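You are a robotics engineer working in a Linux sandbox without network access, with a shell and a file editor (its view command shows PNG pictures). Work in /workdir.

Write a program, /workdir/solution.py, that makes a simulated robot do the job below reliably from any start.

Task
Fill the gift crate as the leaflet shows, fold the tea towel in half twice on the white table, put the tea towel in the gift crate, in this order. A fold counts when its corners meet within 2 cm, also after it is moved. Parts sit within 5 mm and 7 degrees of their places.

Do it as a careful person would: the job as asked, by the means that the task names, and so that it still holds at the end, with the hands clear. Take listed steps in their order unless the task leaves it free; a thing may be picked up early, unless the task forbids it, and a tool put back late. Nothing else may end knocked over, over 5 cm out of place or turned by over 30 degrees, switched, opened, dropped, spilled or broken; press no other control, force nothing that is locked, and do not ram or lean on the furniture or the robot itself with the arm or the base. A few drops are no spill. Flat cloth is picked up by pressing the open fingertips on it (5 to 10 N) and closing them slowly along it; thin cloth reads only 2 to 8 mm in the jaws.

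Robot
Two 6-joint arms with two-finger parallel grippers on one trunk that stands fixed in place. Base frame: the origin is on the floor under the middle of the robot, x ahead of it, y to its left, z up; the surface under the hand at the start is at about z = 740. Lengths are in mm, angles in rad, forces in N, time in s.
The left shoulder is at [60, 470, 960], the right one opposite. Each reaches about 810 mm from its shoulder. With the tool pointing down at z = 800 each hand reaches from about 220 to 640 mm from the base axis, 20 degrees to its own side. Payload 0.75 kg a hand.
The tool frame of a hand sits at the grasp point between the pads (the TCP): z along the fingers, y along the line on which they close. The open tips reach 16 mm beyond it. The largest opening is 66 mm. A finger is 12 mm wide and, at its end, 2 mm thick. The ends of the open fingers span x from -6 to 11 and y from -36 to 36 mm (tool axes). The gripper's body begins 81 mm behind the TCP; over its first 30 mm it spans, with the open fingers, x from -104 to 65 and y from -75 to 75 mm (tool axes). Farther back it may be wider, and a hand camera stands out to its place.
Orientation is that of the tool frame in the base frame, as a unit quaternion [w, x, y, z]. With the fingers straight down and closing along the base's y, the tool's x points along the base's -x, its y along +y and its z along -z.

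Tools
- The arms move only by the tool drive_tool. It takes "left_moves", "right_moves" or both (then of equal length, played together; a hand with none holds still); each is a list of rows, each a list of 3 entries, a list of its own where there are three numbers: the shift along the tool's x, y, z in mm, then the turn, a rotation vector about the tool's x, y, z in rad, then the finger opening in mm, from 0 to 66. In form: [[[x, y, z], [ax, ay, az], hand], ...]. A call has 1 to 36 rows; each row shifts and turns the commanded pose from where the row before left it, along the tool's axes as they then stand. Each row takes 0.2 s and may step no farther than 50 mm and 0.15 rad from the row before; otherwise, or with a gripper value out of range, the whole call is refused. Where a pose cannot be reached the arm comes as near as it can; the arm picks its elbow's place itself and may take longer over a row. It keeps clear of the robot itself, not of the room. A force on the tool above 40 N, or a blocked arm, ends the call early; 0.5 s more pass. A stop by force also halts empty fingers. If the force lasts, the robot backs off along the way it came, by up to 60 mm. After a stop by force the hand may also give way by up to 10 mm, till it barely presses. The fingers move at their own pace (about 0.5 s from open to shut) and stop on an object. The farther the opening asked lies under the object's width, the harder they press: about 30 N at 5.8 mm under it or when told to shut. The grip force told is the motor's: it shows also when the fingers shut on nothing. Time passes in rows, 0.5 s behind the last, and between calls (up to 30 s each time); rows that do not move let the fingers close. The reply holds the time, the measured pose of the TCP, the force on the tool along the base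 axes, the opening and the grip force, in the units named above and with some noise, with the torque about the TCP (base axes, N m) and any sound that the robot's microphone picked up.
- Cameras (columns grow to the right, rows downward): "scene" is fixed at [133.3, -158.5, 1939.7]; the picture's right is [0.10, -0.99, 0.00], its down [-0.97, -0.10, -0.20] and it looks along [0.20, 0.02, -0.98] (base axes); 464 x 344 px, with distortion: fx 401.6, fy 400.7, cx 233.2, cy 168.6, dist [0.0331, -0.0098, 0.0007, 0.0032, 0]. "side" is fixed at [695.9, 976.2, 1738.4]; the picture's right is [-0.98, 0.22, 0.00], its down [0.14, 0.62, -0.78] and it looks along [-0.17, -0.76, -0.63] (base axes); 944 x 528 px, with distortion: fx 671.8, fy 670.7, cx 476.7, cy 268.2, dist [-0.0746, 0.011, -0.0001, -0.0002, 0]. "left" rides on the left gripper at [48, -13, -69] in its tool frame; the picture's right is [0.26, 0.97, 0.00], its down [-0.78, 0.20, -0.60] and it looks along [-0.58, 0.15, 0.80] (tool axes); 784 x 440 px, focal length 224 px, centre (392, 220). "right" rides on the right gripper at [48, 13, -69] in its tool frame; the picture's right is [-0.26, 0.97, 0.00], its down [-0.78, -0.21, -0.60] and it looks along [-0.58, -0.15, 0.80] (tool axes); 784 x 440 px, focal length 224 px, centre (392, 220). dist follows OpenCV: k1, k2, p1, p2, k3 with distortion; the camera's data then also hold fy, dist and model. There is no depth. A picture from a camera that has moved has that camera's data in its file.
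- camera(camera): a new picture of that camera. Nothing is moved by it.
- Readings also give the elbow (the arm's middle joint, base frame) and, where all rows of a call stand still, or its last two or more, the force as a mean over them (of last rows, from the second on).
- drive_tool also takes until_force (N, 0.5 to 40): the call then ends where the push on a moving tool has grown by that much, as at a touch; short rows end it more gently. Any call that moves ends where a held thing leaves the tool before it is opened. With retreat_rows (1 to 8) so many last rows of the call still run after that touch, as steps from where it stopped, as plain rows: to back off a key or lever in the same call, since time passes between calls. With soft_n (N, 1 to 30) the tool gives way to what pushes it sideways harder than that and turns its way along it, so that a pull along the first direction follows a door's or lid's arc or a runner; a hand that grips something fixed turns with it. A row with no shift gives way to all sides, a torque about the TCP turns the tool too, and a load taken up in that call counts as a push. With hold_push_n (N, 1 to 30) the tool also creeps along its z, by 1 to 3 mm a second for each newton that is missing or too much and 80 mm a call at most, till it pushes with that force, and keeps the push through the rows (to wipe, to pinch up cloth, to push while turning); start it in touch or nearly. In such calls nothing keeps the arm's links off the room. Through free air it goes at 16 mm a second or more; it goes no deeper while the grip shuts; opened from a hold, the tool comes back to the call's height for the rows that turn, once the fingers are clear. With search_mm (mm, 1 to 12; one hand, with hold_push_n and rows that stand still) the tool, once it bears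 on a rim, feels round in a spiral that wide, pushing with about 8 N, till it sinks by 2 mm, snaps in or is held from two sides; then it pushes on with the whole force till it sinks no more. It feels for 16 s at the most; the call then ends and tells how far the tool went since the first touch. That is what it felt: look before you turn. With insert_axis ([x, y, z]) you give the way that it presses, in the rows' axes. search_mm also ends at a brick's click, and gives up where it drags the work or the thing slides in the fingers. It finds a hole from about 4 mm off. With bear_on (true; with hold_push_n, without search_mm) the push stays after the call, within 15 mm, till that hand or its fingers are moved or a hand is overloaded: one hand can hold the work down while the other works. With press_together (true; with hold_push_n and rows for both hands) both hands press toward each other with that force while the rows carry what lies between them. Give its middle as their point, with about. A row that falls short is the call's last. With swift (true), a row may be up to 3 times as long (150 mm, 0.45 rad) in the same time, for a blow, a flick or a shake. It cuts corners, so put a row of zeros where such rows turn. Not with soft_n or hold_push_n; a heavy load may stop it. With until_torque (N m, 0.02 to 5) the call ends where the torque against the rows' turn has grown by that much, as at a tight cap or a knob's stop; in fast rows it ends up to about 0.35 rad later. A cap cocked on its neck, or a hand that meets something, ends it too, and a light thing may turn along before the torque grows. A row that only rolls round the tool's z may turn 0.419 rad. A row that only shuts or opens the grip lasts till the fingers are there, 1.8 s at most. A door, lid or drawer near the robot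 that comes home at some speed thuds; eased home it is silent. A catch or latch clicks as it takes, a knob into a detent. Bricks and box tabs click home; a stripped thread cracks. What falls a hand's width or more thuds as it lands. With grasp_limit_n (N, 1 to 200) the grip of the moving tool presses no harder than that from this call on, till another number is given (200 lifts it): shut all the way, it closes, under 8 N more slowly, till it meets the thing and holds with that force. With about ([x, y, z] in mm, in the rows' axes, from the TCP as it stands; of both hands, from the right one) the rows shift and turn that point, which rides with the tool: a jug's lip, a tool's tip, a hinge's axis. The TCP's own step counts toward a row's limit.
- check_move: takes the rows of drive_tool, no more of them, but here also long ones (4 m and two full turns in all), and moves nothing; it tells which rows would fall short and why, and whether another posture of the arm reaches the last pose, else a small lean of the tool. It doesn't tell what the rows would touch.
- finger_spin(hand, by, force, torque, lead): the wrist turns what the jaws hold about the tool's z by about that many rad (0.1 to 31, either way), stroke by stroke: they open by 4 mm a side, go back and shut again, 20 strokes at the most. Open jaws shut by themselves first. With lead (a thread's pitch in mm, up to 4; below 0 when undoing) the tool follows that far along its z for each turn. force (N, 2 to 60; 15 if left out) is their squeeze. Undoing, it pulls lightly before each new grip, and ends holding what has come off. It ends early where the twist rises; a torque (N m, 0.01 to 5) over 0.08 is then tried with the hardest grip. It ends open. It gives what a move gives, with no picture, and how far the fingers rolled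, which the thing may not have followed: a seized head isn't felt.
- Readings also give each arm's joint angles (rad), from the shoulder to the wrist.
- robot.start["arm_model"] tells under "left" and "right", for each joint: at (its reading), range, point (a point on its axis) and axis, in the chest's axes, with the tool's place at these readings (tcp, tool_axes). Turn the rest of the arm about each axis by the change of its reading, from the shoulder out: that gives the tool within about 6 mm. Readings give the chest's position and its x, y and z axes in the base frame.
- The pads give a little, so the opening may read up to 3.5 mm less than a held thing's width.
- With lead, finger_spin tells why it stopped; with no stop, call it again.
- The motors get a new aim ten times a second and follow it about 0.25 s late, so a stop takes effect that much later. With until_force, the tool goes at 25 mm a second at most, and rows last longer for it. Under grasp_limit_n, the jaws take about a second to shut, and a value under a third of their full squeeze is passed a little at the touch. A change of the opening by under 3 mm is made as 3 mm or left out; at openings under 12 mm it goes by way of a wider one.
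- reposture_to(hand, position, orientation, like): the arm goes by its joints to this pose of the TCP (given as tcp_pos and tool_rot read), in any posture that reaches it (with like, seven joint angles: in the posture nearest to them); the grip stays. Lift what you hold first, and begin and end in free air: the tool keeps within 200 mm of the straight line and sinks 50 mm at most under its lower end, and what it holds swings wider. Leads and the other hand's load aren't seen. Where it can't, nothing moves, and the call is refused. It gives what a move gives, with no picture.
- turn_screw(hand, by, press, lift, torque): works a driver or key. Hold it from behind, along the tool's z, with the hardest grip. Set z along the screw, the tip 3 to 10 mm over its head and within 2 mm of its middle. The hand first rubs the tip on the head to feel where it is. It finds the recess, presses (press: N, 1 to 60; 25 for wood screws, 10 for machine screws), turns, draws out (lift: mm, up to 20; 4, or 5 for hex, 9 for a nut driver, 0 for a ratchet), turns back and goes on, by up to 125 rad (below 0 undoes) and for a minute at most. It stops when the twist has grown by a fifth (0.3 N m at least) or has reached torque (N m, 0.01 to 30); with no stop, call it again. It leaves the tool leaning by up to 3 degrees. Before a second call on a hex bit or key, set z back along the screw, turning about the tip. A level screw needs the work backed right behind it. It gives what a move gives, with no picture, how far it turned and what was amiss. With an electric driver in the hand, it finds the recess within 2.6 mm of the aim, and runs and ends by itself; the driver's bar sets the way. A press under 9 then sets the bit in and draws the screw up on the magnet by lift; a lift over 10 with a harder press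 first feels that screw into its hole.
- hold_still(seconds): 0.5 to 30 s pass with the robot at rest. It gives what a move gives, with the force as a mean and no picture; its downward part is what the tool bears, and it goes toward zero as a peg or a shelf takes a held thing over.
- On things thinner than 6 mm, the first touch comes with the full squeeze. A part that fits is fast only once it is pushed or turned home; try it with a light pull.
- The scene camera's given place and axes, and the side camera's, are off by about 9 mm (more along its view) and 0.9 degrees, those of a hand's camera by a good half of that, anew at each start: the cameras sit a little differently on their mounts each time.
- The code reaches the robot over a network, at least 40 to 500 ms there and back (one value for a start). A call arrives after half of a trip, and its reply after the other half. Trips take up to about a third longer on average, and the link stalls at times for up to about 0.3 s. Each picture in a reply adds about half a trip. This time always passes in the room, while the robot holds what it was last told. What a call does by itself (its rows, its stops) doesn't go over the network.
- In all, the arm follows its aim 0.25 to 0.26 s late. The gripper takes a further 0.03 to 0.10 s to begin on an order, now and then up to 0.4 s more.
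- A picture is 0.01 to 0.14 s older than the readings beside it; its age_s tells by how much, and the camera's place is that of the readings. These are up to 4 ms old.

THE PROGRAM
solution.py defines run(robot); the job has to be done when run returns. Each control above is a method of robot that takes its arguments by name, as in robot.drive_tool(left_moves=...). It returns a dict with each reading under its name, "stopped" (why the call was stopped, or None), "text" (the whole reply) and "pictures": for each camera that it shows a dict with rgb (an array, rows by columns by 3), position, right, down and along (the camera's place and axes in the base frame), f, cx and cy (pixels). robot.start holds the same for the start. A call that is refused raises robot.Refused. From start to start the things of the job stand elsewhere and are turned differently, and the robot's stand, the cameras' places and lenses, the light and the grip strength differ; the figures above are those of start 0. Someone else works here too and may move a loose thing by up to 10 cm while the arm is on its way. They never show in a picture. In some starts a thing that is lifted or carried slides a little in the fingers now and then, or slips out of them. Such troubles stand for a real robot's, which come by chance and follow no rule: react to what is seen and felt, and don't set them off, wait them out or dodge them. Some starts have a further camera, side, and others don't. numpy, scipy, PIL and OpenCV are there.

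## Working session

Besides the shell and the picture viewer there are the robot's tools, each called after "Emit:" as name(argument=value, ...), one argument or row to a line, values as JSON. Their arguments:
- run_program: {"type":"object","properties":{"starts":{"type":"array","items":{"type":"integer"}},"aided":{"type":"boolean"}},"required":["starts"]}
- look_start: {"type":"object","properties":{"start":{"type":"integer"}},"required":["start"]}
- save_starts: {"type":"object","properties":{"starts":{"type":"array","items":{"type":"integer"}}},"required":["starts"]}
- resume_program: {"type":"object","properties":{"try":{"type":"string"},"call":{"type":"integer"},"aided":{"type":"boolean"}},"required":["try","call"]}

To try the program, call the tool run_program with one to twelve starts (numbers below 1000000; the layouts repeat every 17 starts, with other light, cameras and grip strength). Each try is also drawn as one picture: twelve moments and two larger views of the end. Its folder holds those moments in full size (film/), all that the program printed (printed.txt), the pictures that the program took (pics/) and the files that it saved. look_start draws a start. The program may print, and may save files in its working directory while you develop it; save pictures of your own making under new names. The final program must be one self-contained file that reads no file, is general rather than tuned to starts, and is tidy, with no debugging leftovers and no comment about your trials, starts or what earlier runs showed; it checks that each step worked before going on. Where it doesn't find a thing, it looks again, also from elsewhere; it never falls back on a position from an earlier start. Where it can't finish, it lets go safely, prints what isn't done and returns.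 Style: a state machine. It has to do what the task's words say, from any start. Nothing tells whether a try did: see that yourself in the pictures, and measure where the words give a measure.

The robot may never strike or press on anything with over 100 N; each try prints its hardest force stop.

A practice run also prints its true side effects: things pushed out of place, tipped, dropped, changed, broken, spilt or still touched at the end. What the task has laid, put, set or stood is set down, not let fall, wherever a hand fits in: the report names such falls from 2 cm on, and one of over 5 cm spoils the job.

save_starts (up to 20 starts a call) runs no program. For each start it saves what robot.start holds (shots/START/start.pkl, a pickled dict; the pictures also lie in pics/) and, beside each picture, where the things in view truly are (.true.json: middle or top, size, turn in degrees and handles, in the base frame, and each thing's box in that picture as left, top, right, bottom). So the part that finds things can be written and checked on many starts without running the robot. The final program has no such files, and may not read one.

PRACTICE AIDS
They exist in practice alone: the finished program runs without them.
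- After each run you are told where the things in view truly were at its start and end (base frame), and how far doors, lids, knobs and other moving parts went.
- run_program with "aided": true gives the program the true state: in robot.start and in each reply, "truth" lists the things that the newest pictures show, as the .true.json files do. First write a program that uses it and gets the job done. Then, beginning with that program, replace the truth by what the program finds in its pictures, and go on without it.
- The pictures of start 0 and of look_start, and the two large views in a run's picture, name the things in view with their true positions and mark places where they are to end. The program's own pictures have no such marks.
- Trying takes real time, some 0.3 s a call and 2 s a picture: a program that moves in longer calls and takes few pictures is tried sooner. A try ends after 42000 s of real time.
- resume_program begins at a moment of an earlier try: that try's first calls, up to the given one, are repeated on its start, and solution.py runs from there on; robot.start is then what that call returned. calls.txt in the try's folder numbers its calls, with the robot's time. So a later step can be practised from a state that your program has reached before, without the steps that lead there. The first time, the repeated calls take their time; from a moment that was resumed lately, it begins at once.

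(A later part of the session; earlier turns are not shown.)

View /workdir/tmp/a.png

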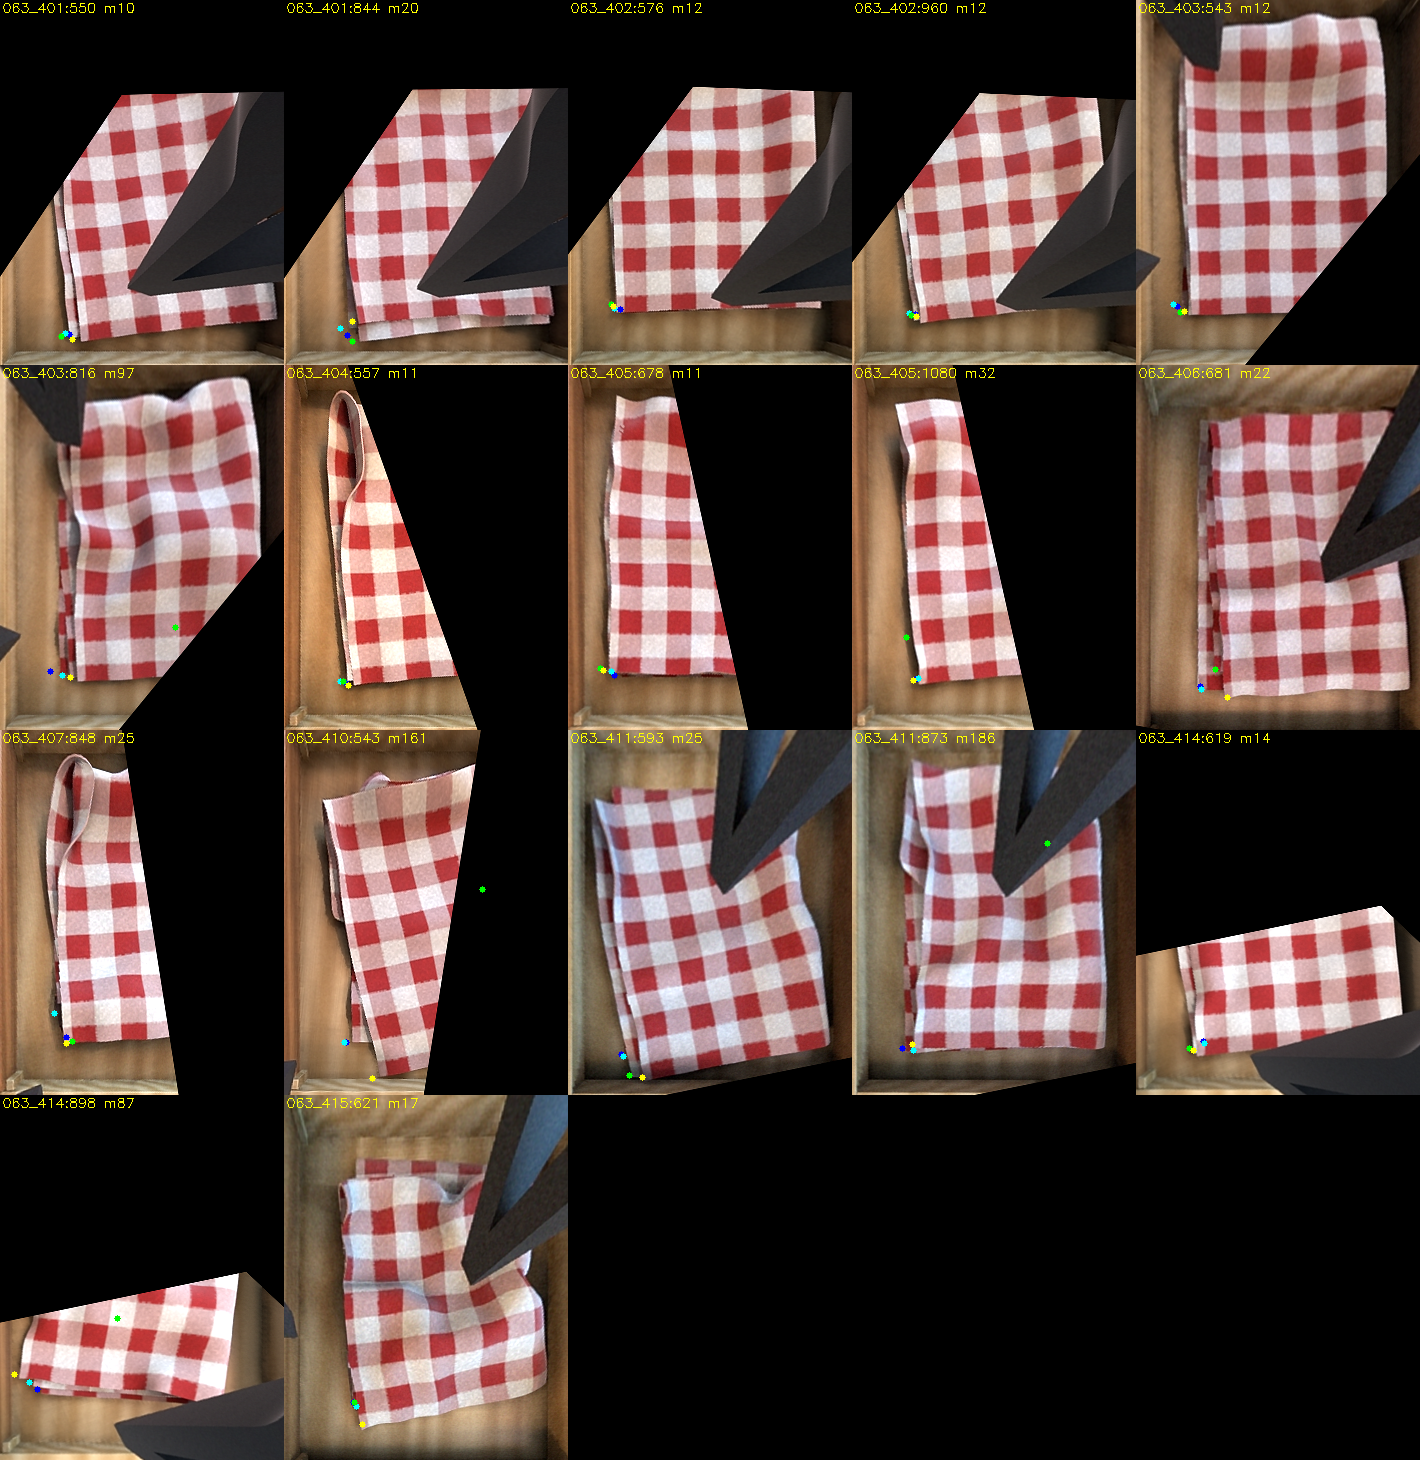

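```bash
cd /workdir; wc -l src/*; sed -n 1,520p src/i_towel.py
```

```text
   177 src/a_geom.py
   240 src/b_view.py
   217 src/c_arm.py
   213 src/d_rig.py
   247 src/e_models.py
   222 src/f_plan.py
   284 src/g_bench.py
   561 src/h_fill.py
   982 src/i_towel.py
   105 src/j_job.py
  3248 total


# --------------------------------------------------------------------------
# The tea towel. It is lifted by its corners so that its own weight straightens it.
# --------------------------------------------------------------------------

TOWEL_WIDTH, TOWEL_LENGTH = 300.0, 420.0
DIAGONAL = math.hypot(TOWEL_WIDTH, TOWEL_LENGTH)
NIP = vec(8, 0, 16.5)  # where the fingertips hold cloth, in the tool frame
AJAR = 36.0  # the usual opening before a pinch
CLOTH = 1.1  # the least opening that cloth gives
STRIPE = 18.0  # the width of the red and the white stripes that make the towel's checks

Corner = collections.namedtuple("Corner", "tip inward blunt", defaults=[0.0])
# The fingers meet at `point`. One of them may stand there from the start, while the other begins
# in the direction `away` from it, and `drop` lower: on the bare table, to push several layers up.
Pinch = collections.namedtuple("Pinch", "point yaws opening away drop thickest", defaults=[vec(0, 0, 0), 0.0, OPEN])
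# Pinches of the left and the right hand, given along the two edges of a corner.
FLAT_PINCHES = Pinch(vec(21, 45, 0), [0], AJAR, -EY), Pinch(vec(45, 21, 0), [math.pi / 2], AJAR, -EX)
# Pinches of two layers by the right hand, beside the loose corners and at the fold.
PEEL_PINCH = Pinch(vec(42, 40, 0), [math.pi], 52, -EY, 1.6, 6.5)
SPINE_PINCH = Pinch(vec(40, 30, 0), [math.pi / 2], 52, -EX, 1.6, 6.5)
FOURFOLD_BITE = 48.0
COMPARTMENT = vec(0, (Crate.SLOT - 3 - Crate.INNER) / 2, 0)  # the middle of the towel's place in the crate
SIDEWAYS = np.array([[-1.0, 0, 0], [0, 0, -1], [0, -1, 0]])  # a hand that points to the right, one finger above the other
CLAMP = vec(26, -24, 0)  # where such a hand takes a left corner by its faces
RESTARTS = 1  # how often the folding is begun anew because the corners do not meet


def tips(arm):
    return apply(arm.pose, NIP)


def tips_at(point, R):
    return pose(point - R @ NIP, R)


def opened(T, pinch, opening):
    """The pose of a hand at an opening, if its fingers meet at T."""
    away, point = np.sign(T[:3, 1] @ pinch.away) * T[:3, 1], apply(T, NIP)
    roll = rot(pinch.drop / max(opening, 18) * np.cross(UP, away))
    return tips_at(point + roll @ away * max(opening, 4) / 2, roll @ T[:3, :3])


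def slanted(T, away):
    """The pose from which a corner that dangles from the fingers comes down on T pointing `away`."""
    return tips_at(apply(T, NIP) + 7 * away + 8 * UP, rot(0.5 * np.cross(away, UP)) @ T[:3, :3])


def push(arm, T, force, slide):
    """How far beyond T to send a soft arm, so that it presses straight down while it slides.

    It is softer the farther it reaches, and digs in when it slides outward.
    """
    back = at_height(arm.shoulder - T[:3, 3], 0)
    depth = force * (norm(back) / 480) ** 2 * (1 + 0.5 * unit(back) @ slide / max(norm(slide), 1))
    return max(depth, 3) * (0.57 * unit(back) - UP)


def widened(pinch, extra):
    return pinch._replace(point=pinch.point + extra * (vec(1, 1, 0) - pinch.away), opening=pinch.opening + extra)


def at_corner(corner, pinch):
    yaw = heading(corner.inward) - math.pi / 4
    return pinch._replace(point=apply(level(corner.tip, yaw), pinch.point), yaws=np.add(pinch.yaws, yaw),
                          away=rot(yaw * UP) @ pinch.away)


def crossing(lines):
    """The point nearest to some lines, each given by two points, and how far the farthest passes from it."""
    across = [np.eye(3) - np.outer(unit(b - a), unit(b - a)) for a, b in lines]
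    point = np.linalg.lstsq(sum(across), sum(M @ a for M, (a, _) in zip(across, lines)), rcond=None)[0]
    return point, max(norm(M @ (point - a)) for M, (a, _) in zip(across, lines))


def corner_of(points, outward):
    """The corner of a patch that lies farthest in a direction: the tightest right angle around it."""
    tip = points[(points @ outward).argmax()]
    close = points[np.linalg.norm(points - tip, axis=1) < 60] - tip
    wedges = []
    for angle in heading(-close.mean(0)) + np.linspace(-0.5, 0.5, 41):
        normals = np.array([toward(angle - math.pi / 4), toward(angle + math.pi / 4)])
        apex = (close @ normals.T).max(0) @ normals
        wedges.append((norm(apex) + 5 * norm(toward(angle) + unit(close.mean(0))), apex, -toward(angle)))
    _, apex, inward = cheapest(wedges)
    return Corner(at_height(tip + apex * min(1, 6 / (norm(apex) + 1e-6)), TABLE), inward, norm(apex))


def checked_corner(view, corner, stripes, height, reach):
    """(doubt, corner) for the place within reach of a corner where the top layer's checks look as they do at a corner.

    The red `stripes` begin so far along the corner's right and left edge.
    """
    redness = 1 - np.exp(view.shades[..., 1] - view.shades[..., 0])
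    checks = np.add.outer(*[np.float32((np.arange(44) + 0.5 - begin) % (2 * STRIPE) < STRIPE) for begin in stripes])
    plan, options = floor_plan((0.5 - reach,) * 2, (reach + 44,) * 2, 1.0, height), []
    for turn in np.linspace(-0.24, 0.24, 13):
        frame = level(corner.tip, heading(corner.inward) - math.pi / 4 + turn)
        scores = cv2.matchTemplate(np.nan_to_num(view.read(redness, apply(frame, plan)), nan=0.35),
                                   cv2.GaussianBlur(checks, (0, 0), 1), cv2.TM_CCOEFF_NORMED)
        x, y = np.unravel_index(scores.argmax(), scores.shape)
        options.append((1 - scores.max(), corner._replace(tip=apply(frame, (x - reach, y - reach, 0)))))
    return cheapest(options)


def end_stripes(begins):
    """Where the red stripes begin at the left and the right corner of an end, given that across and along the towel on the left."""
    return begins, (begins[1], begins[0] + STRIPE)


def squared(left, right):
    """The two corners of an edge, each pointing as that edge demands."""
    along = unit(left.tip - right.tip)
    across = np.cross(along, UP) * np.sign(left.inward[0] + right.inward[0])
    return [corner._replace(inward=unit(across - side * along)) for corner, side in ((left, 1), (right, -1))]


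def edge(middle, width, facing=1):
    """The left and right corner of an edge that faces the robot, or with `facing` -1 away from it."""
    return [Corner(middle + side * width / 2 * EY, unit((facing, -side, 0))) for side in (1, -1)]


def lie_flat(corners):
    """Whether the corners of a short edge are sharp and as far apart as they should be."""
    return abs(norm(corners[0].tip - corners[1].tip) - TOWEL_WIDTH) < 22 and max(corner.blunt for corner in corners) < 19


def glide(paths, goals, step):
    """Extend paths in step with each other: the fingertips go straight while the wrists turn evenly."""
    rows = math.ceil(max(norm(gap(path.end, goals[path.arm]) * (1, 1, 1, 150, 150, 150)) for path in paths) / step + 0.01)
    return [path.glide(goals[path.arm], NIP, rows) for path in paths]


class Hands:
    """The two hands as they deal with cloth."""

    def __init__(self, bench):
        self.bench = bench
        self.left, self.right = bench.arms
        self.yaws = {}  # for each hand that holds the towel, how it is turned

    def obstacles(self):
        return [(ROOM, pose(-20 * UP)), (STAND, pose())] + self.bench.things()

    def hold_poses(self, arm, point, yaw, before, steady=None):
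        """(cost, pose) for the ways to hold the fingertips at a point, if need be with a `steady` lean."""
        way = heading(point - arm.shoulder)
        for lean, to, turn in itertools.product(np.arange(0, 1.45, 0.12), (way, way - 0.5, way + 0.5, yaw), (0, -0.4, 0.4)):
            T = tips_at(point, downward(yaw + turn, lean, to))
            tilt = abs(lean - 0.35) if steady is None else 8 * norm(T[:3, 2] - downward(yaw, steady)[:, 2])
            yield arm.strain(T) + tilt + 5 * abs(turn) + 2 * norm(gap(before, T)[3:]), T

    def pinch_poses(self, arm, pinch):
        """(cost, pose) for the ways to have the fingertips meet on the table, best at one of the pinch's yaws."""
        layers = max(pinch.drop, 0)
        for yaw, turn, lean in itertools.product(pinch.yaws, np.arange(-3, 4) * 0.2, np.arange(-0.36, 1, 0.12)):
            T = tips_at(pinch.point + (2 + layers / 2 + max(3 * lean, -9 * lean)) * UP, downward(yaw + turn, lean))
            above = shifted(opened(T, pinch, pinch.opening), 50 * UP)
            yield arm.strain(T) + arm.strain(above) / 3 + abs(lean - 0.4) + (layers + 3 * (lean < 0.1)) * abs(lean - 0.12) + 8 * turn ** 2, T

    def wedged(self, frame, point, opening=0.0, roll=0.0):
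        """The pose of a hand that points into a frame from the left, as flat as it can, with its lower fingertip at a point."""
        for pitch in np.arange(0.3, 1, 0.015):
            R = frame[:3, :3] @ rot(pitch * EX) @ SIDEWAYS @ rot(-roll * UP)
            T = pose(apply(frame, point) - R @ (TIP - np.sign(R[2, 1]) * opening / 2 * EY), R)
            if apply(T, PALM)[:, 2].min() > TABLE + 9 and clearance(hand(opening), T, self.bench.things(), 16) > 15:
                dbg('  wedged', np.round(point), round(pitch, 2), self.left.strain(T))  # DEV
                return T
        raise Trouble("the hand cannot get there")

    def choose(self, offers, before=None, opening=AJAR):
        """One pose from each arm's offers: the cheapest that keep clear of the room and of the other hand.

        The hands also keep clear of each other on their way from the poses `before`.
        """
        shape = hand(opening)
        obstacles = self.obstacles() + [(shape, shifted(arm.pose, -sink * UP))
                                        for arm in self.bench.arms if arm not in offers for sink in (0, 30, 60)]
        ranked = [sorted((option for option in offer if option[0] < math.inf), key=lambda option: option[0])
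                  for offer in offers.values()]
        clear = [itertools.islice((option for option in options if clearance(shape, option[1], obstacles, 13) > 12), 40)
                 for options in ranked]

        def apart(poses, share=0.0):
            first, *others = [nudged(T, share * gap(T, earlier)) for T, earlier in zip(poses, before or poses)]
            return clearance(shape, first, [(shape, T) for T in others])
        for choice in sorted(itertools.product(*clear), key=lambda choice: sum(cost for cost, _ in choice)):
            poses = [T for _, T in choice]
            if apart(poses) > 24 and min(apart(poses, 0.35), apart(poses, 0.65)) > 12:
                return dict(zip(offers, poses))
        raise Trouble("the hands cannot get there")

    def play(self, *paths):
        """Cloth that shifts in the fingers may stop a call, so go on for as long as they still feel it."""
        for _ in range(8):
            stopped = self.bench.run(*paths)
            if any(arm.width < CLOTH for arm in self.yaws):
                raise Trouble("it has left the fingers")
            if not stopped:
                return
            if "left the tool" not in stopped:
                break
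        raise Trouble(stopped)

    def draw(self, *stops, step=28.0, rest=0, steady=None):
        """Take the hands that hold the towel through stops, each a point for every such hand, the left first."""
        paths = [Path(arm) for arm in self.bench.arms if arm in self.yaws]
        for points in stops:
            begins = [apply(path.end, NIP) for path in paths]
            turns = [wrap(self.yaws[path.arm] + path.arm.outward * 0.7) - wrap(tool_yaw(path.end) + path.arm.outward * 0.7)
                     for path in paths]
            legs = math.ceil(max(*map(norm, np.subtract(points, begins) / 150), *map(abs, turns)) + 0.01)
            for left in np.linspace(1, 0, legs + 1)[1:]:
                offers = {path.arm: self.hold_poses(path.arm, point + left * (begin - point),
                                                    self.yaws[path.arm] - left * turn, path.end, steady)
                          for path, point, begin, turn in zip(paths, points, begins, turns)}
                glide(paths, self.choose(offers, [path.end for path in paths]), step)
        self.play(*(path.wait(rest) for path in paths))
        dbg('  drew', [path.arm.width for path in paths], *[tips(path.arm).round() for path in paths], '|', *own())  # DEV

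    def aim(self, pinches):
        """For each arm, the pose at which its fingers meet in a pinch."""
        goals = self.choose({arm: self.pinch_poses(arm, pinch) for arm, pinch in pinches.items()})
        dbg('  aim', *[(arm.side, apply(T, NIP).round(), round(tool_yaw(T) / DEG), round(math.acos(-T[2, 2]) / DEG)) for arm, T in goals.items()])  # DEV
        return goals

    def hover(self, poses, height=20.0, step=16.0):
        self.play(*glide([Path(arm) for arm in poses], {arm: shifted(T, height * UP) for arm, T in poses.items()}, step))

    def pressing(self, steps, force, approaches=None):
        """Come close to the cloth. Gives paths that press the fingertips on it and go through (pose, opening) steps."""
        self.hover({arm: stops[0][0] for arm, stops in steps.items()} | (approaches or {}))
        self.bench.settle(*steps, tries=1)
        paths = []
        for arm, stops in steps.items():
            poses = [T for T, _ in stops]
            pushes = [push(arm, T, force, slide) for T, slide in zip(poses, np.gradient([apply(T, NIP) for T in poses], axis=0))]
            paths.append(Path(arm).line(poses[0], 5).by(pushes[0], 5))
            for i, (T, opening) in enumerate(stops[1:], 1):
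                paths[-1].open(opening).add(shifted(T, pushes[i] - i / len(stops) * UP))
        return paths

    def pinch(self, pinches, force=9.0, lift=30 * UP):
        """Pinch the cloth up. The hands that catch it are noted in `yaws`."""
        goals = self.aim(pinches)
        steps = {}
        for arm, pinch in pinches.items():
            lead = -3 * (pinch.drop > 0) * pinch.away  # the bare table holds the outer finger back
            steps[arm] = [(shifted(opened(goals[arm], pinch, opening), lead * (1 - opening / pinch.opening)), opening)
                          for opening in (*np.arange(pinch.opening, 13, -4), 0)]
        for arm, ((T, opening), *_) in reversed(steps.items()):
            self.bench.go(arm, shifted(T, 55 * UP), opening)
        paths = self.pressing(steps, force)
        with contextlib.suppress(Trouble):  # thick cloth may push back too hard
            self.play(*paths)
        dbg('  pressed', *[(arm.width, arm.grasp, (tips(arm) - apply(T, NIP)).round(), round(arm.force[2])) for arm, T in goals.items()], *own())  # DEV
        # Fingers that the table has held back shut fully only on a new order.
        self.play(*(Path(arm).open(0).line(T, 10).open(4).wait(1).open(0).wait(1) for arm, T in goals.items()))
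        for roll in (0.3, -0.3, 0.45):  # a crease that stands across the jaws props them open until it is tipped over
            propped = {arm: T for arm, T in goals.items() if arm.width > pinches[arm].thickest}
< truncated lines 274-279 >
...rm.width for arm in goals], *own())  # DEV

    def unpinch(self, pinches, dangling=False):
        """Set the cloth down and open the fingers: the inner one holds it, the outer one brushes the pinch flat."""
        goals = {arm: shifted(T, UP) for arm, T in self.aim(pinches).items()}
        approaches = {arm: slanted(T, pinches[arm].away) for arm, T in goals.items() if dangling}
        paths = self.pressing({arm: [(opened(goals[arm], pinch._replace(drop=-1), opening), opening)
                                     for opening in (0, *np.arange(14, pinch.opening + 4, 5))]
                               for arm, pinch in pinches.items()}, 3.0,
                              {arm: T for arm, T in approaches.items() if arm.strain(shifted(T, 20 * UP)) < math.inf})
        self.yaws = {}
        self.play(*paths)
        [self.bench.look(arm) for arm in goals]; dbg('  opened', *[g6(gap(arm.goal, arm.pose)) for arm in goals], *own(), gaps())  # DEV
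        self.play(*(Path(arm).by(24 * UP, 8).by(-50 * arm.goal[:3, 2], 25) for arm in goals))
        [self.bench.look(arm) for arm in goals]  # DEV

    def release(self, *arms):
        self.yaws = {arm: yaw for arm, yaw in self.yaws.items() if arm not in arms}
        away = {arm: unit(UP - 2 * arm.goal[:3, 2]) for arm in arms}
        self.play(*(Path(arm).open(AJAR).wait(1).by(24 * away[arm], 8).by(45 * away[arm], 25) for arm in arms))

    def pat(self, walks):
        """Chase the slack out of the cloth: each hand presses its shut fingertips on some points in turn."""
        paths = []
        for arm, points in walks.items():
            axis = np.cross(unit(at_height(points[0] - arm.shoulder, 0)), UP)
            R = min((rot(lean * axis) @ arm.goal[:3, :3] for lean in np.arange(0, 0.7, 0.1)),
                    key=lambda R: sum(arm.strain(tips_at(point + z * UP, R)) == math.inf for point in points for z in (0, 60)))
            poses = [tips_at(point + 4 * UP, R) for point in points]
            paths.append(Path(arm).open(0).wait(2).line(pose(at_height(poses[0][:3, 3], arm.goal[2, 3]), R), 25))
            paths[-1].line(shifted(poses[0], 10 * UP), rows=4)
            for T in poses:
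                paths[-1].add(shifted(T, 10 * UP)).add(shifted(T, push(arm, T, 4, 0 * UP))).wait(1).add(shifted(T, 12 * UP))
        self.play(*(path.by(45 * UP, 15) for path in paths))
        [self.bench.look(arm) for arm in walks]; dbg('  patted', *[arm.width for arm in walks], *own(), stack())  # DEV

    def shove(self, places, spots):
        """Slide the flat towel through some places, with each hand's fingertips pressed on a spot of it."""
        track = places[:1]
        for place in places[1:]:
            begin, way = track[-1], gap(track[-1], place)
            rows = math.ceil(norm(way * (1, 1, 1, 0, 0, 130)) / 11)
            track += [nudged(begin, way * (i + 1) / rows) for i in range(rows)]

        def touching(arm, place, spot, yaw):
            point = apply(place, spot)
            reach = at_height(point - arm.shoulder, 0)
            lean = (0.12 + 0.75 * ramp(norm(reach), 470, 730)) * unit(reach) - 0.3 * ramp(point[0], 310, 240) * EX
            return tips_at(point, downward(heading(place[:3, 0]) + yaw, norm(lean), heading(lean)))

        def tours(arm, spot):
            for yaw in np.arange(16) * math.pi / 8:
                poses = [touching(arm, place, spot, yaw) for place in track]
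                strain = max(map(arm.strain, poses))
                if strain < math.inf and all(clearance(hand(0), T, self.obstacles()) > 14 for T in poses):
                    yield strain, poses
        for (_, left), (_, right) in sorted(itertools.product(*map(tours, self.bench.arms, spots)),
                                            key=lambda pair: pair[0][0] + pair[1][0]):
            if all(clearance(hand(0), A, [(hand(0), B)]) > 24 for A, B in zip(left, right)):
                break
        else:
            raise Trouble("the hands cannot get there")
        steps = {self.left: [(T, 0) for T in left], self.right: [(T, 0) for T in right]}
        dbg('  shove', *[max(arm.strain(T) for T, _ in steps[arm]) for arm in steps], min(clearance(hand(0), A, [(hand(0), B)], 60) for (A, _), (B, _) in zip(*steps.values())))  # DEV
        for arm, stops in steps.items():
            self.bench.go(arm, shifted(stops[0][0], 55 * UP), 0)
        self.play(*(path.line(steps[path.arm][-1][0], 10).by(50 * UP, 12) for path in self.pressing(steps, 4.0)))
        dbg('SHOVED', *own(), stack())  # DEV

    def stretch(self, most):
        """Move the hands apart until the cloth holds them back, or are `most` apart. Gives the length between them."""
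        def apart(poses):
            return apply(poses[0], NIP) - apply(poses[1], NIP)
        lags = []
        while True:
            told = apart([arm.goal for arm in self.bench.arms])
            span = norm(apart([arm.pose for arm in self.bench.arms]))
            lags.append(norm(told) - span)
            if norm(told) > most - 5 or lags[-1] > min(lags) + 10:
                dbg('  stretch', span, np.round(lags), self.left.force, self.right.force, *own())  # DEV
                return span
            more = min(22, most - norm(told)) / 2
            self.play(*(Path(arm).by(arm.outward * more * unit(told)) for arm in self.bench.arms))

    def facing(self, arm, point, distance, aside, lean):
        """A pose with the fingertips some way before a point in the air, about `aside` from the arm's own way."""
        offers = []
        for turn, more in itertools.product((0, -0.2, 0.2, -0.4, 0.4), (0, -0.15, 0.15, -0.3, 0.3)):
            way = heading(point - arm.shoulder) - arm.outward * aside + turn
            T = tips_at(point - distance * toward(way), downward(way, lean + more))
            offers.append((arm.strain(T) + 5 * abs(turn) + 5 * abs(more), T))
        return self.choose({arm: offers})[arm]

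    def lowest_in(self, arm, guess):
        """The eye of a hand's camera, and the point beside a guess in whose line the towel's lowest corner hangs, or None."""
        view = self.bench.look(arm)
        rows, columns = np.nonzero(self.bench.towel_pixels(view))
        points = view.on_plane(np.c_[columns, rows], guess, at_height(guess - view.eye, 0))
        points = points[np.linalg.norm((points - guess)[:, :2], axis=1) < 150]
        if len(points) < 100:
            return None
        return view.eye, points[np.linalg.norm(points - points[points[:, 2].argmin()], axis=1) < 32].mean(0)

    def catch(self, holder, taker):
        """Take the lowest corner of the hanging towel, found from three sides. Tells whether that worked; None if it is too high."""
        bench, sights = self.bench, []
        point = at_height(tips(holder), TABLE + 170)
        for distance, rise, aside, lean in ((170, -20, 0, 0.8), (120, -50, -0.55, 0.8), (120, -50, 0.55, 0.8), (60, -8, 0.55, 1.2)):
            bench.go(taker, self.facing(taker, point + rise * UP, distance, aside, lean), OPEN)
            sights.append(self.lowest_in(taker, point))
            if sights[-1] is None:
                return None if len(sights) == 1 else False
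            point, miss = crossing(sights[-3:]) if len(sights) > 1 else (sights[0][1], 0)
            if norm((point - tips(holder))[:2]) > 150 or point[2] < TABLE + 60:
                return False
            if len(sights) == 1 and point[2] > TABLE + 260:
                return None
        dbg('  lowest', point.round(), miss, 'true', (min(own(), key=lambda c: c[2]) - point).round())  # DEV
        T = backed(tips_at(point, taker.goal[:3, :3]), -12)
        if miss > 15 or taker.strain(T) == math.inf:
            return False
        self.play(Path(taker).line(T, 15))
        bench.settle(taker, within=3, tries=1)
        self.play(Path(taker).open(0).wait(1))
        bench.look(taker); dbg('  caught', taker.width, *own())  # DEV
        if taker.width < CLOTH:
            self.play(Path(taker).open(OPEN).line(backed(T, 80), 30))
            return False
        self.yaws[taker] = tool_yaw(T)
        return True


class Folder(Hands):
    def __init__(self, bench):
        super().__init__(bench)
        self.site = None  # the middle of the line on which the corners are to lie, along the table's near edge
        self.swaps = self.flips = self.hangs = 0  # how often it has changed hands, changed ends and been hung up again
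        self.peels = self.refolds = 0  # how often the folded towel's corners have been lifted, and the first fold undone
        self.span = None  # the length of cloth between the hands
        self.corners = None  # the two near corners of the towel where it lies, the left first
        self.pinches = {}  # for each hand that has pinched a flat corner, how
        self.stripes = None  # where the red stripes begin at the corner that the left hand has pinched
        self.clamped = None  # where the left hand's fingertips hold the two loose corners, seen from those
        self.place = None  # the pose of the folded towel's middle, with x pointing from its corners to the last fold
        self.leading = None  # the way from there to the edge that is held
        self.restarts, self.uneven, self.stowed = 0, False, False

    def abreast(self, x, y, height, apart=None):
        return [self.site + (x, y + side * (apart or self.span) / 2, height) for side in (1, -1)]

    def farthest(self, x, y):
        """How far, up to x, both hands can go beyond the site."""
        x = min(x, 580 - self.site[0])
        while max(norm((point - arm.shoulder)[:2]) for arm, point in zip(self.bench.arms, self.abreast(x, y, 0))) > 700:
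            x -= 10
        return x

    def patch(self, view):
        points = self.bench.towel_points(view)
        if len(points) < 300:
            raise Trouble("the towel is not to be seen")
        return points

    def corner_in(self, view, expected, reach=110.0, height=2.0):
        """The corner that a view shows near an expected one, and whether all around its tip is in sight."""
        points = self.bench.towel_points(view, near(pose(expected.tip), reach + 12), 1.0, TABLE + height)
        if len(points) < 300:
            return expected, False
        found = corner_of(points, -expected.inward)
        around = found.tip + [6 * toward(angle) for angle in range(6)]
        clear = view.shows(around).all() and abs(found.tip - expected.tip).max() < reach
        blur = 1.3 * norm(found.tip - view.eye) / view.focal[0]
        found = found._replace(tip=found.tip + blur * found.inward)
        dbg('  corner', view.arm and view.arm.side, clear, found.tip[:2].round(), round(heading(found.inward) / DEG), round(found.blunt), 'true', (min(own(), key=lambda c: norm(c - found.tip)) - found.tip).round())  # DEV
        return found, clear

    def view_corner(self, arm, corner, reach=110.0):
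        """Look closely for the corner that is expected to lie like this one. Gives the view and the corner."""
        seen = corner
        for distance in (200, 300, 220):
            view = self.bench.peek(arm, seen.tip, distance, lean=0.2)
            seen, clear = self.corner_in(view, Corner(seen.tip, corner.inward), reach)
            if clear:
                return view, seen
        raise Trouble("a corner is not to be seen")

    def find_corner(self, arm, corner, reach=110.0):
        return self.view_corner(arm, corner, reach)[1]

    def look_down(self, arm, corner):
        self.bench.go(arm, overhead(arm, corner.tip + 40 * corner.inward, 200), OPEN)
        return self.bench.look(arm)

    def choose_site(self):
        """Choose where to fold. Gives how far the crate has to go to the right for that."""
        bench = self.bench
        x, crate = bench.edges[0] + 40, apply(bench.crate, CRATE.points)[:, 1].max()
        others = np.vstack([apply(bench.fixtures[model], model.points) for model in (HOLDER, BLOCK)])[:, :2]

        def cost(y):
            room = np.linalg.norm(others - (x + 130, y), axis=1).min()
            return abs(y) / 100 + 2 * ramp(room, 245, 195) ** 2 + 20 * ramp(room, 200, 100) + (crate > y - 215)
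        y = min(range(-110, 90, 10), key=cost)
        self.site = vec(x, y, TABLE)
        dbg('site', self.site, np.linalg.norm(others - (x + 130, y), axis=1).min(), crate)  # DEV
        return crate - (y - 235) if crate > y - 215 else 0

    def lift_towel(self):
        """Take the heap by the part that sticks out most."""
        bench = self.bench
        bench.park()
        middle = self.patch(bench.look()).mean(0)
        arm = self.left if middle[1] > 0 else self.right
        self.swaps, self.flips, self.hangs, self.refolds, self.pinches = 0, 0, 0, 0, {}
        for attempt in range(4):
            points = self.patch(bench.peek(arm, middle - 30 * EX, 330, lean=0.05))
            middle = points.mean(0)
            bench.heap = []
            if abs(apply(inv(bench.crate), middle)[:2]).max() < Crate.INNER:
                self.unstow(arm, middle, attempt)
                if self.yaws:
                    return State.RESCUE_TOWEL
            else:
                room = at_floor(bench.free_space(bench.things()), points)
                end = points[np.argmax(np.linalg.norm(points - middle, axis=1) + 3 * np.minimum(room, 25)
                                       - 0.3 * np.linalg.norm(points - arm.shoulder, axis=1))]
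                inward = unit(points[np.linalg.norm(points - end, axis=1) < 50].mean(0) - end)
                self.pinch({arm: Pinch(at_height(end, TABLE) + (26 + 8 * attempt) * inward, range(6), 40 + 8 * attempt)},
                           4 + 2 * attempt)
                if self.yaws:
                    self.draw([at_height(middle, TABLE + 220)], step=35)
                    return State.TAKE_DIAGONAL
        raise Trouble("the fingers do not catch it")

    def unstow(self, arm, middle, attempt):
        """Lift the towel straight out of the crate."""
        bench = self.bench
        for part in bench.parts:
            part.checked = False
        middle = (middle + apply(bench.crate, COMPARTMENT)) / 2
        self.pinch({arm: Pinch(at_height(middle, TABLE + Crate.FLOOR + 4), range(6), 44 + 6 * attempt)}, 6 + 2 * attempt)
        if self.yaws:
            self.draw([at_height(middle, TABLE + 340)], [vec(380, middle[1] + 70, TABLE + 520)], step=16)

    def take_diagonal(self):
        """Let the towel hang from one hand and take its lowest corner with the other, until they hold a diagonal."""
        bench = self.bench
        (holder,) = self.yaws
        taker, x, y = bench.other(holder), 360 - self.site[0], 50 - self.site[1]
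        height, self.swaps = DIAGONAL + 80, self.swaps + 1
        for yaw in (1, 2.3, -0.3, 1.7, 0.4, 1) * (self.swaps < 6):
            self.yaws[holder] = -holder.outward * yaw
            self.draw([self.site + (x, y, height)], step=35, rest=3)
            caught = self.catch(holder, taker)
```

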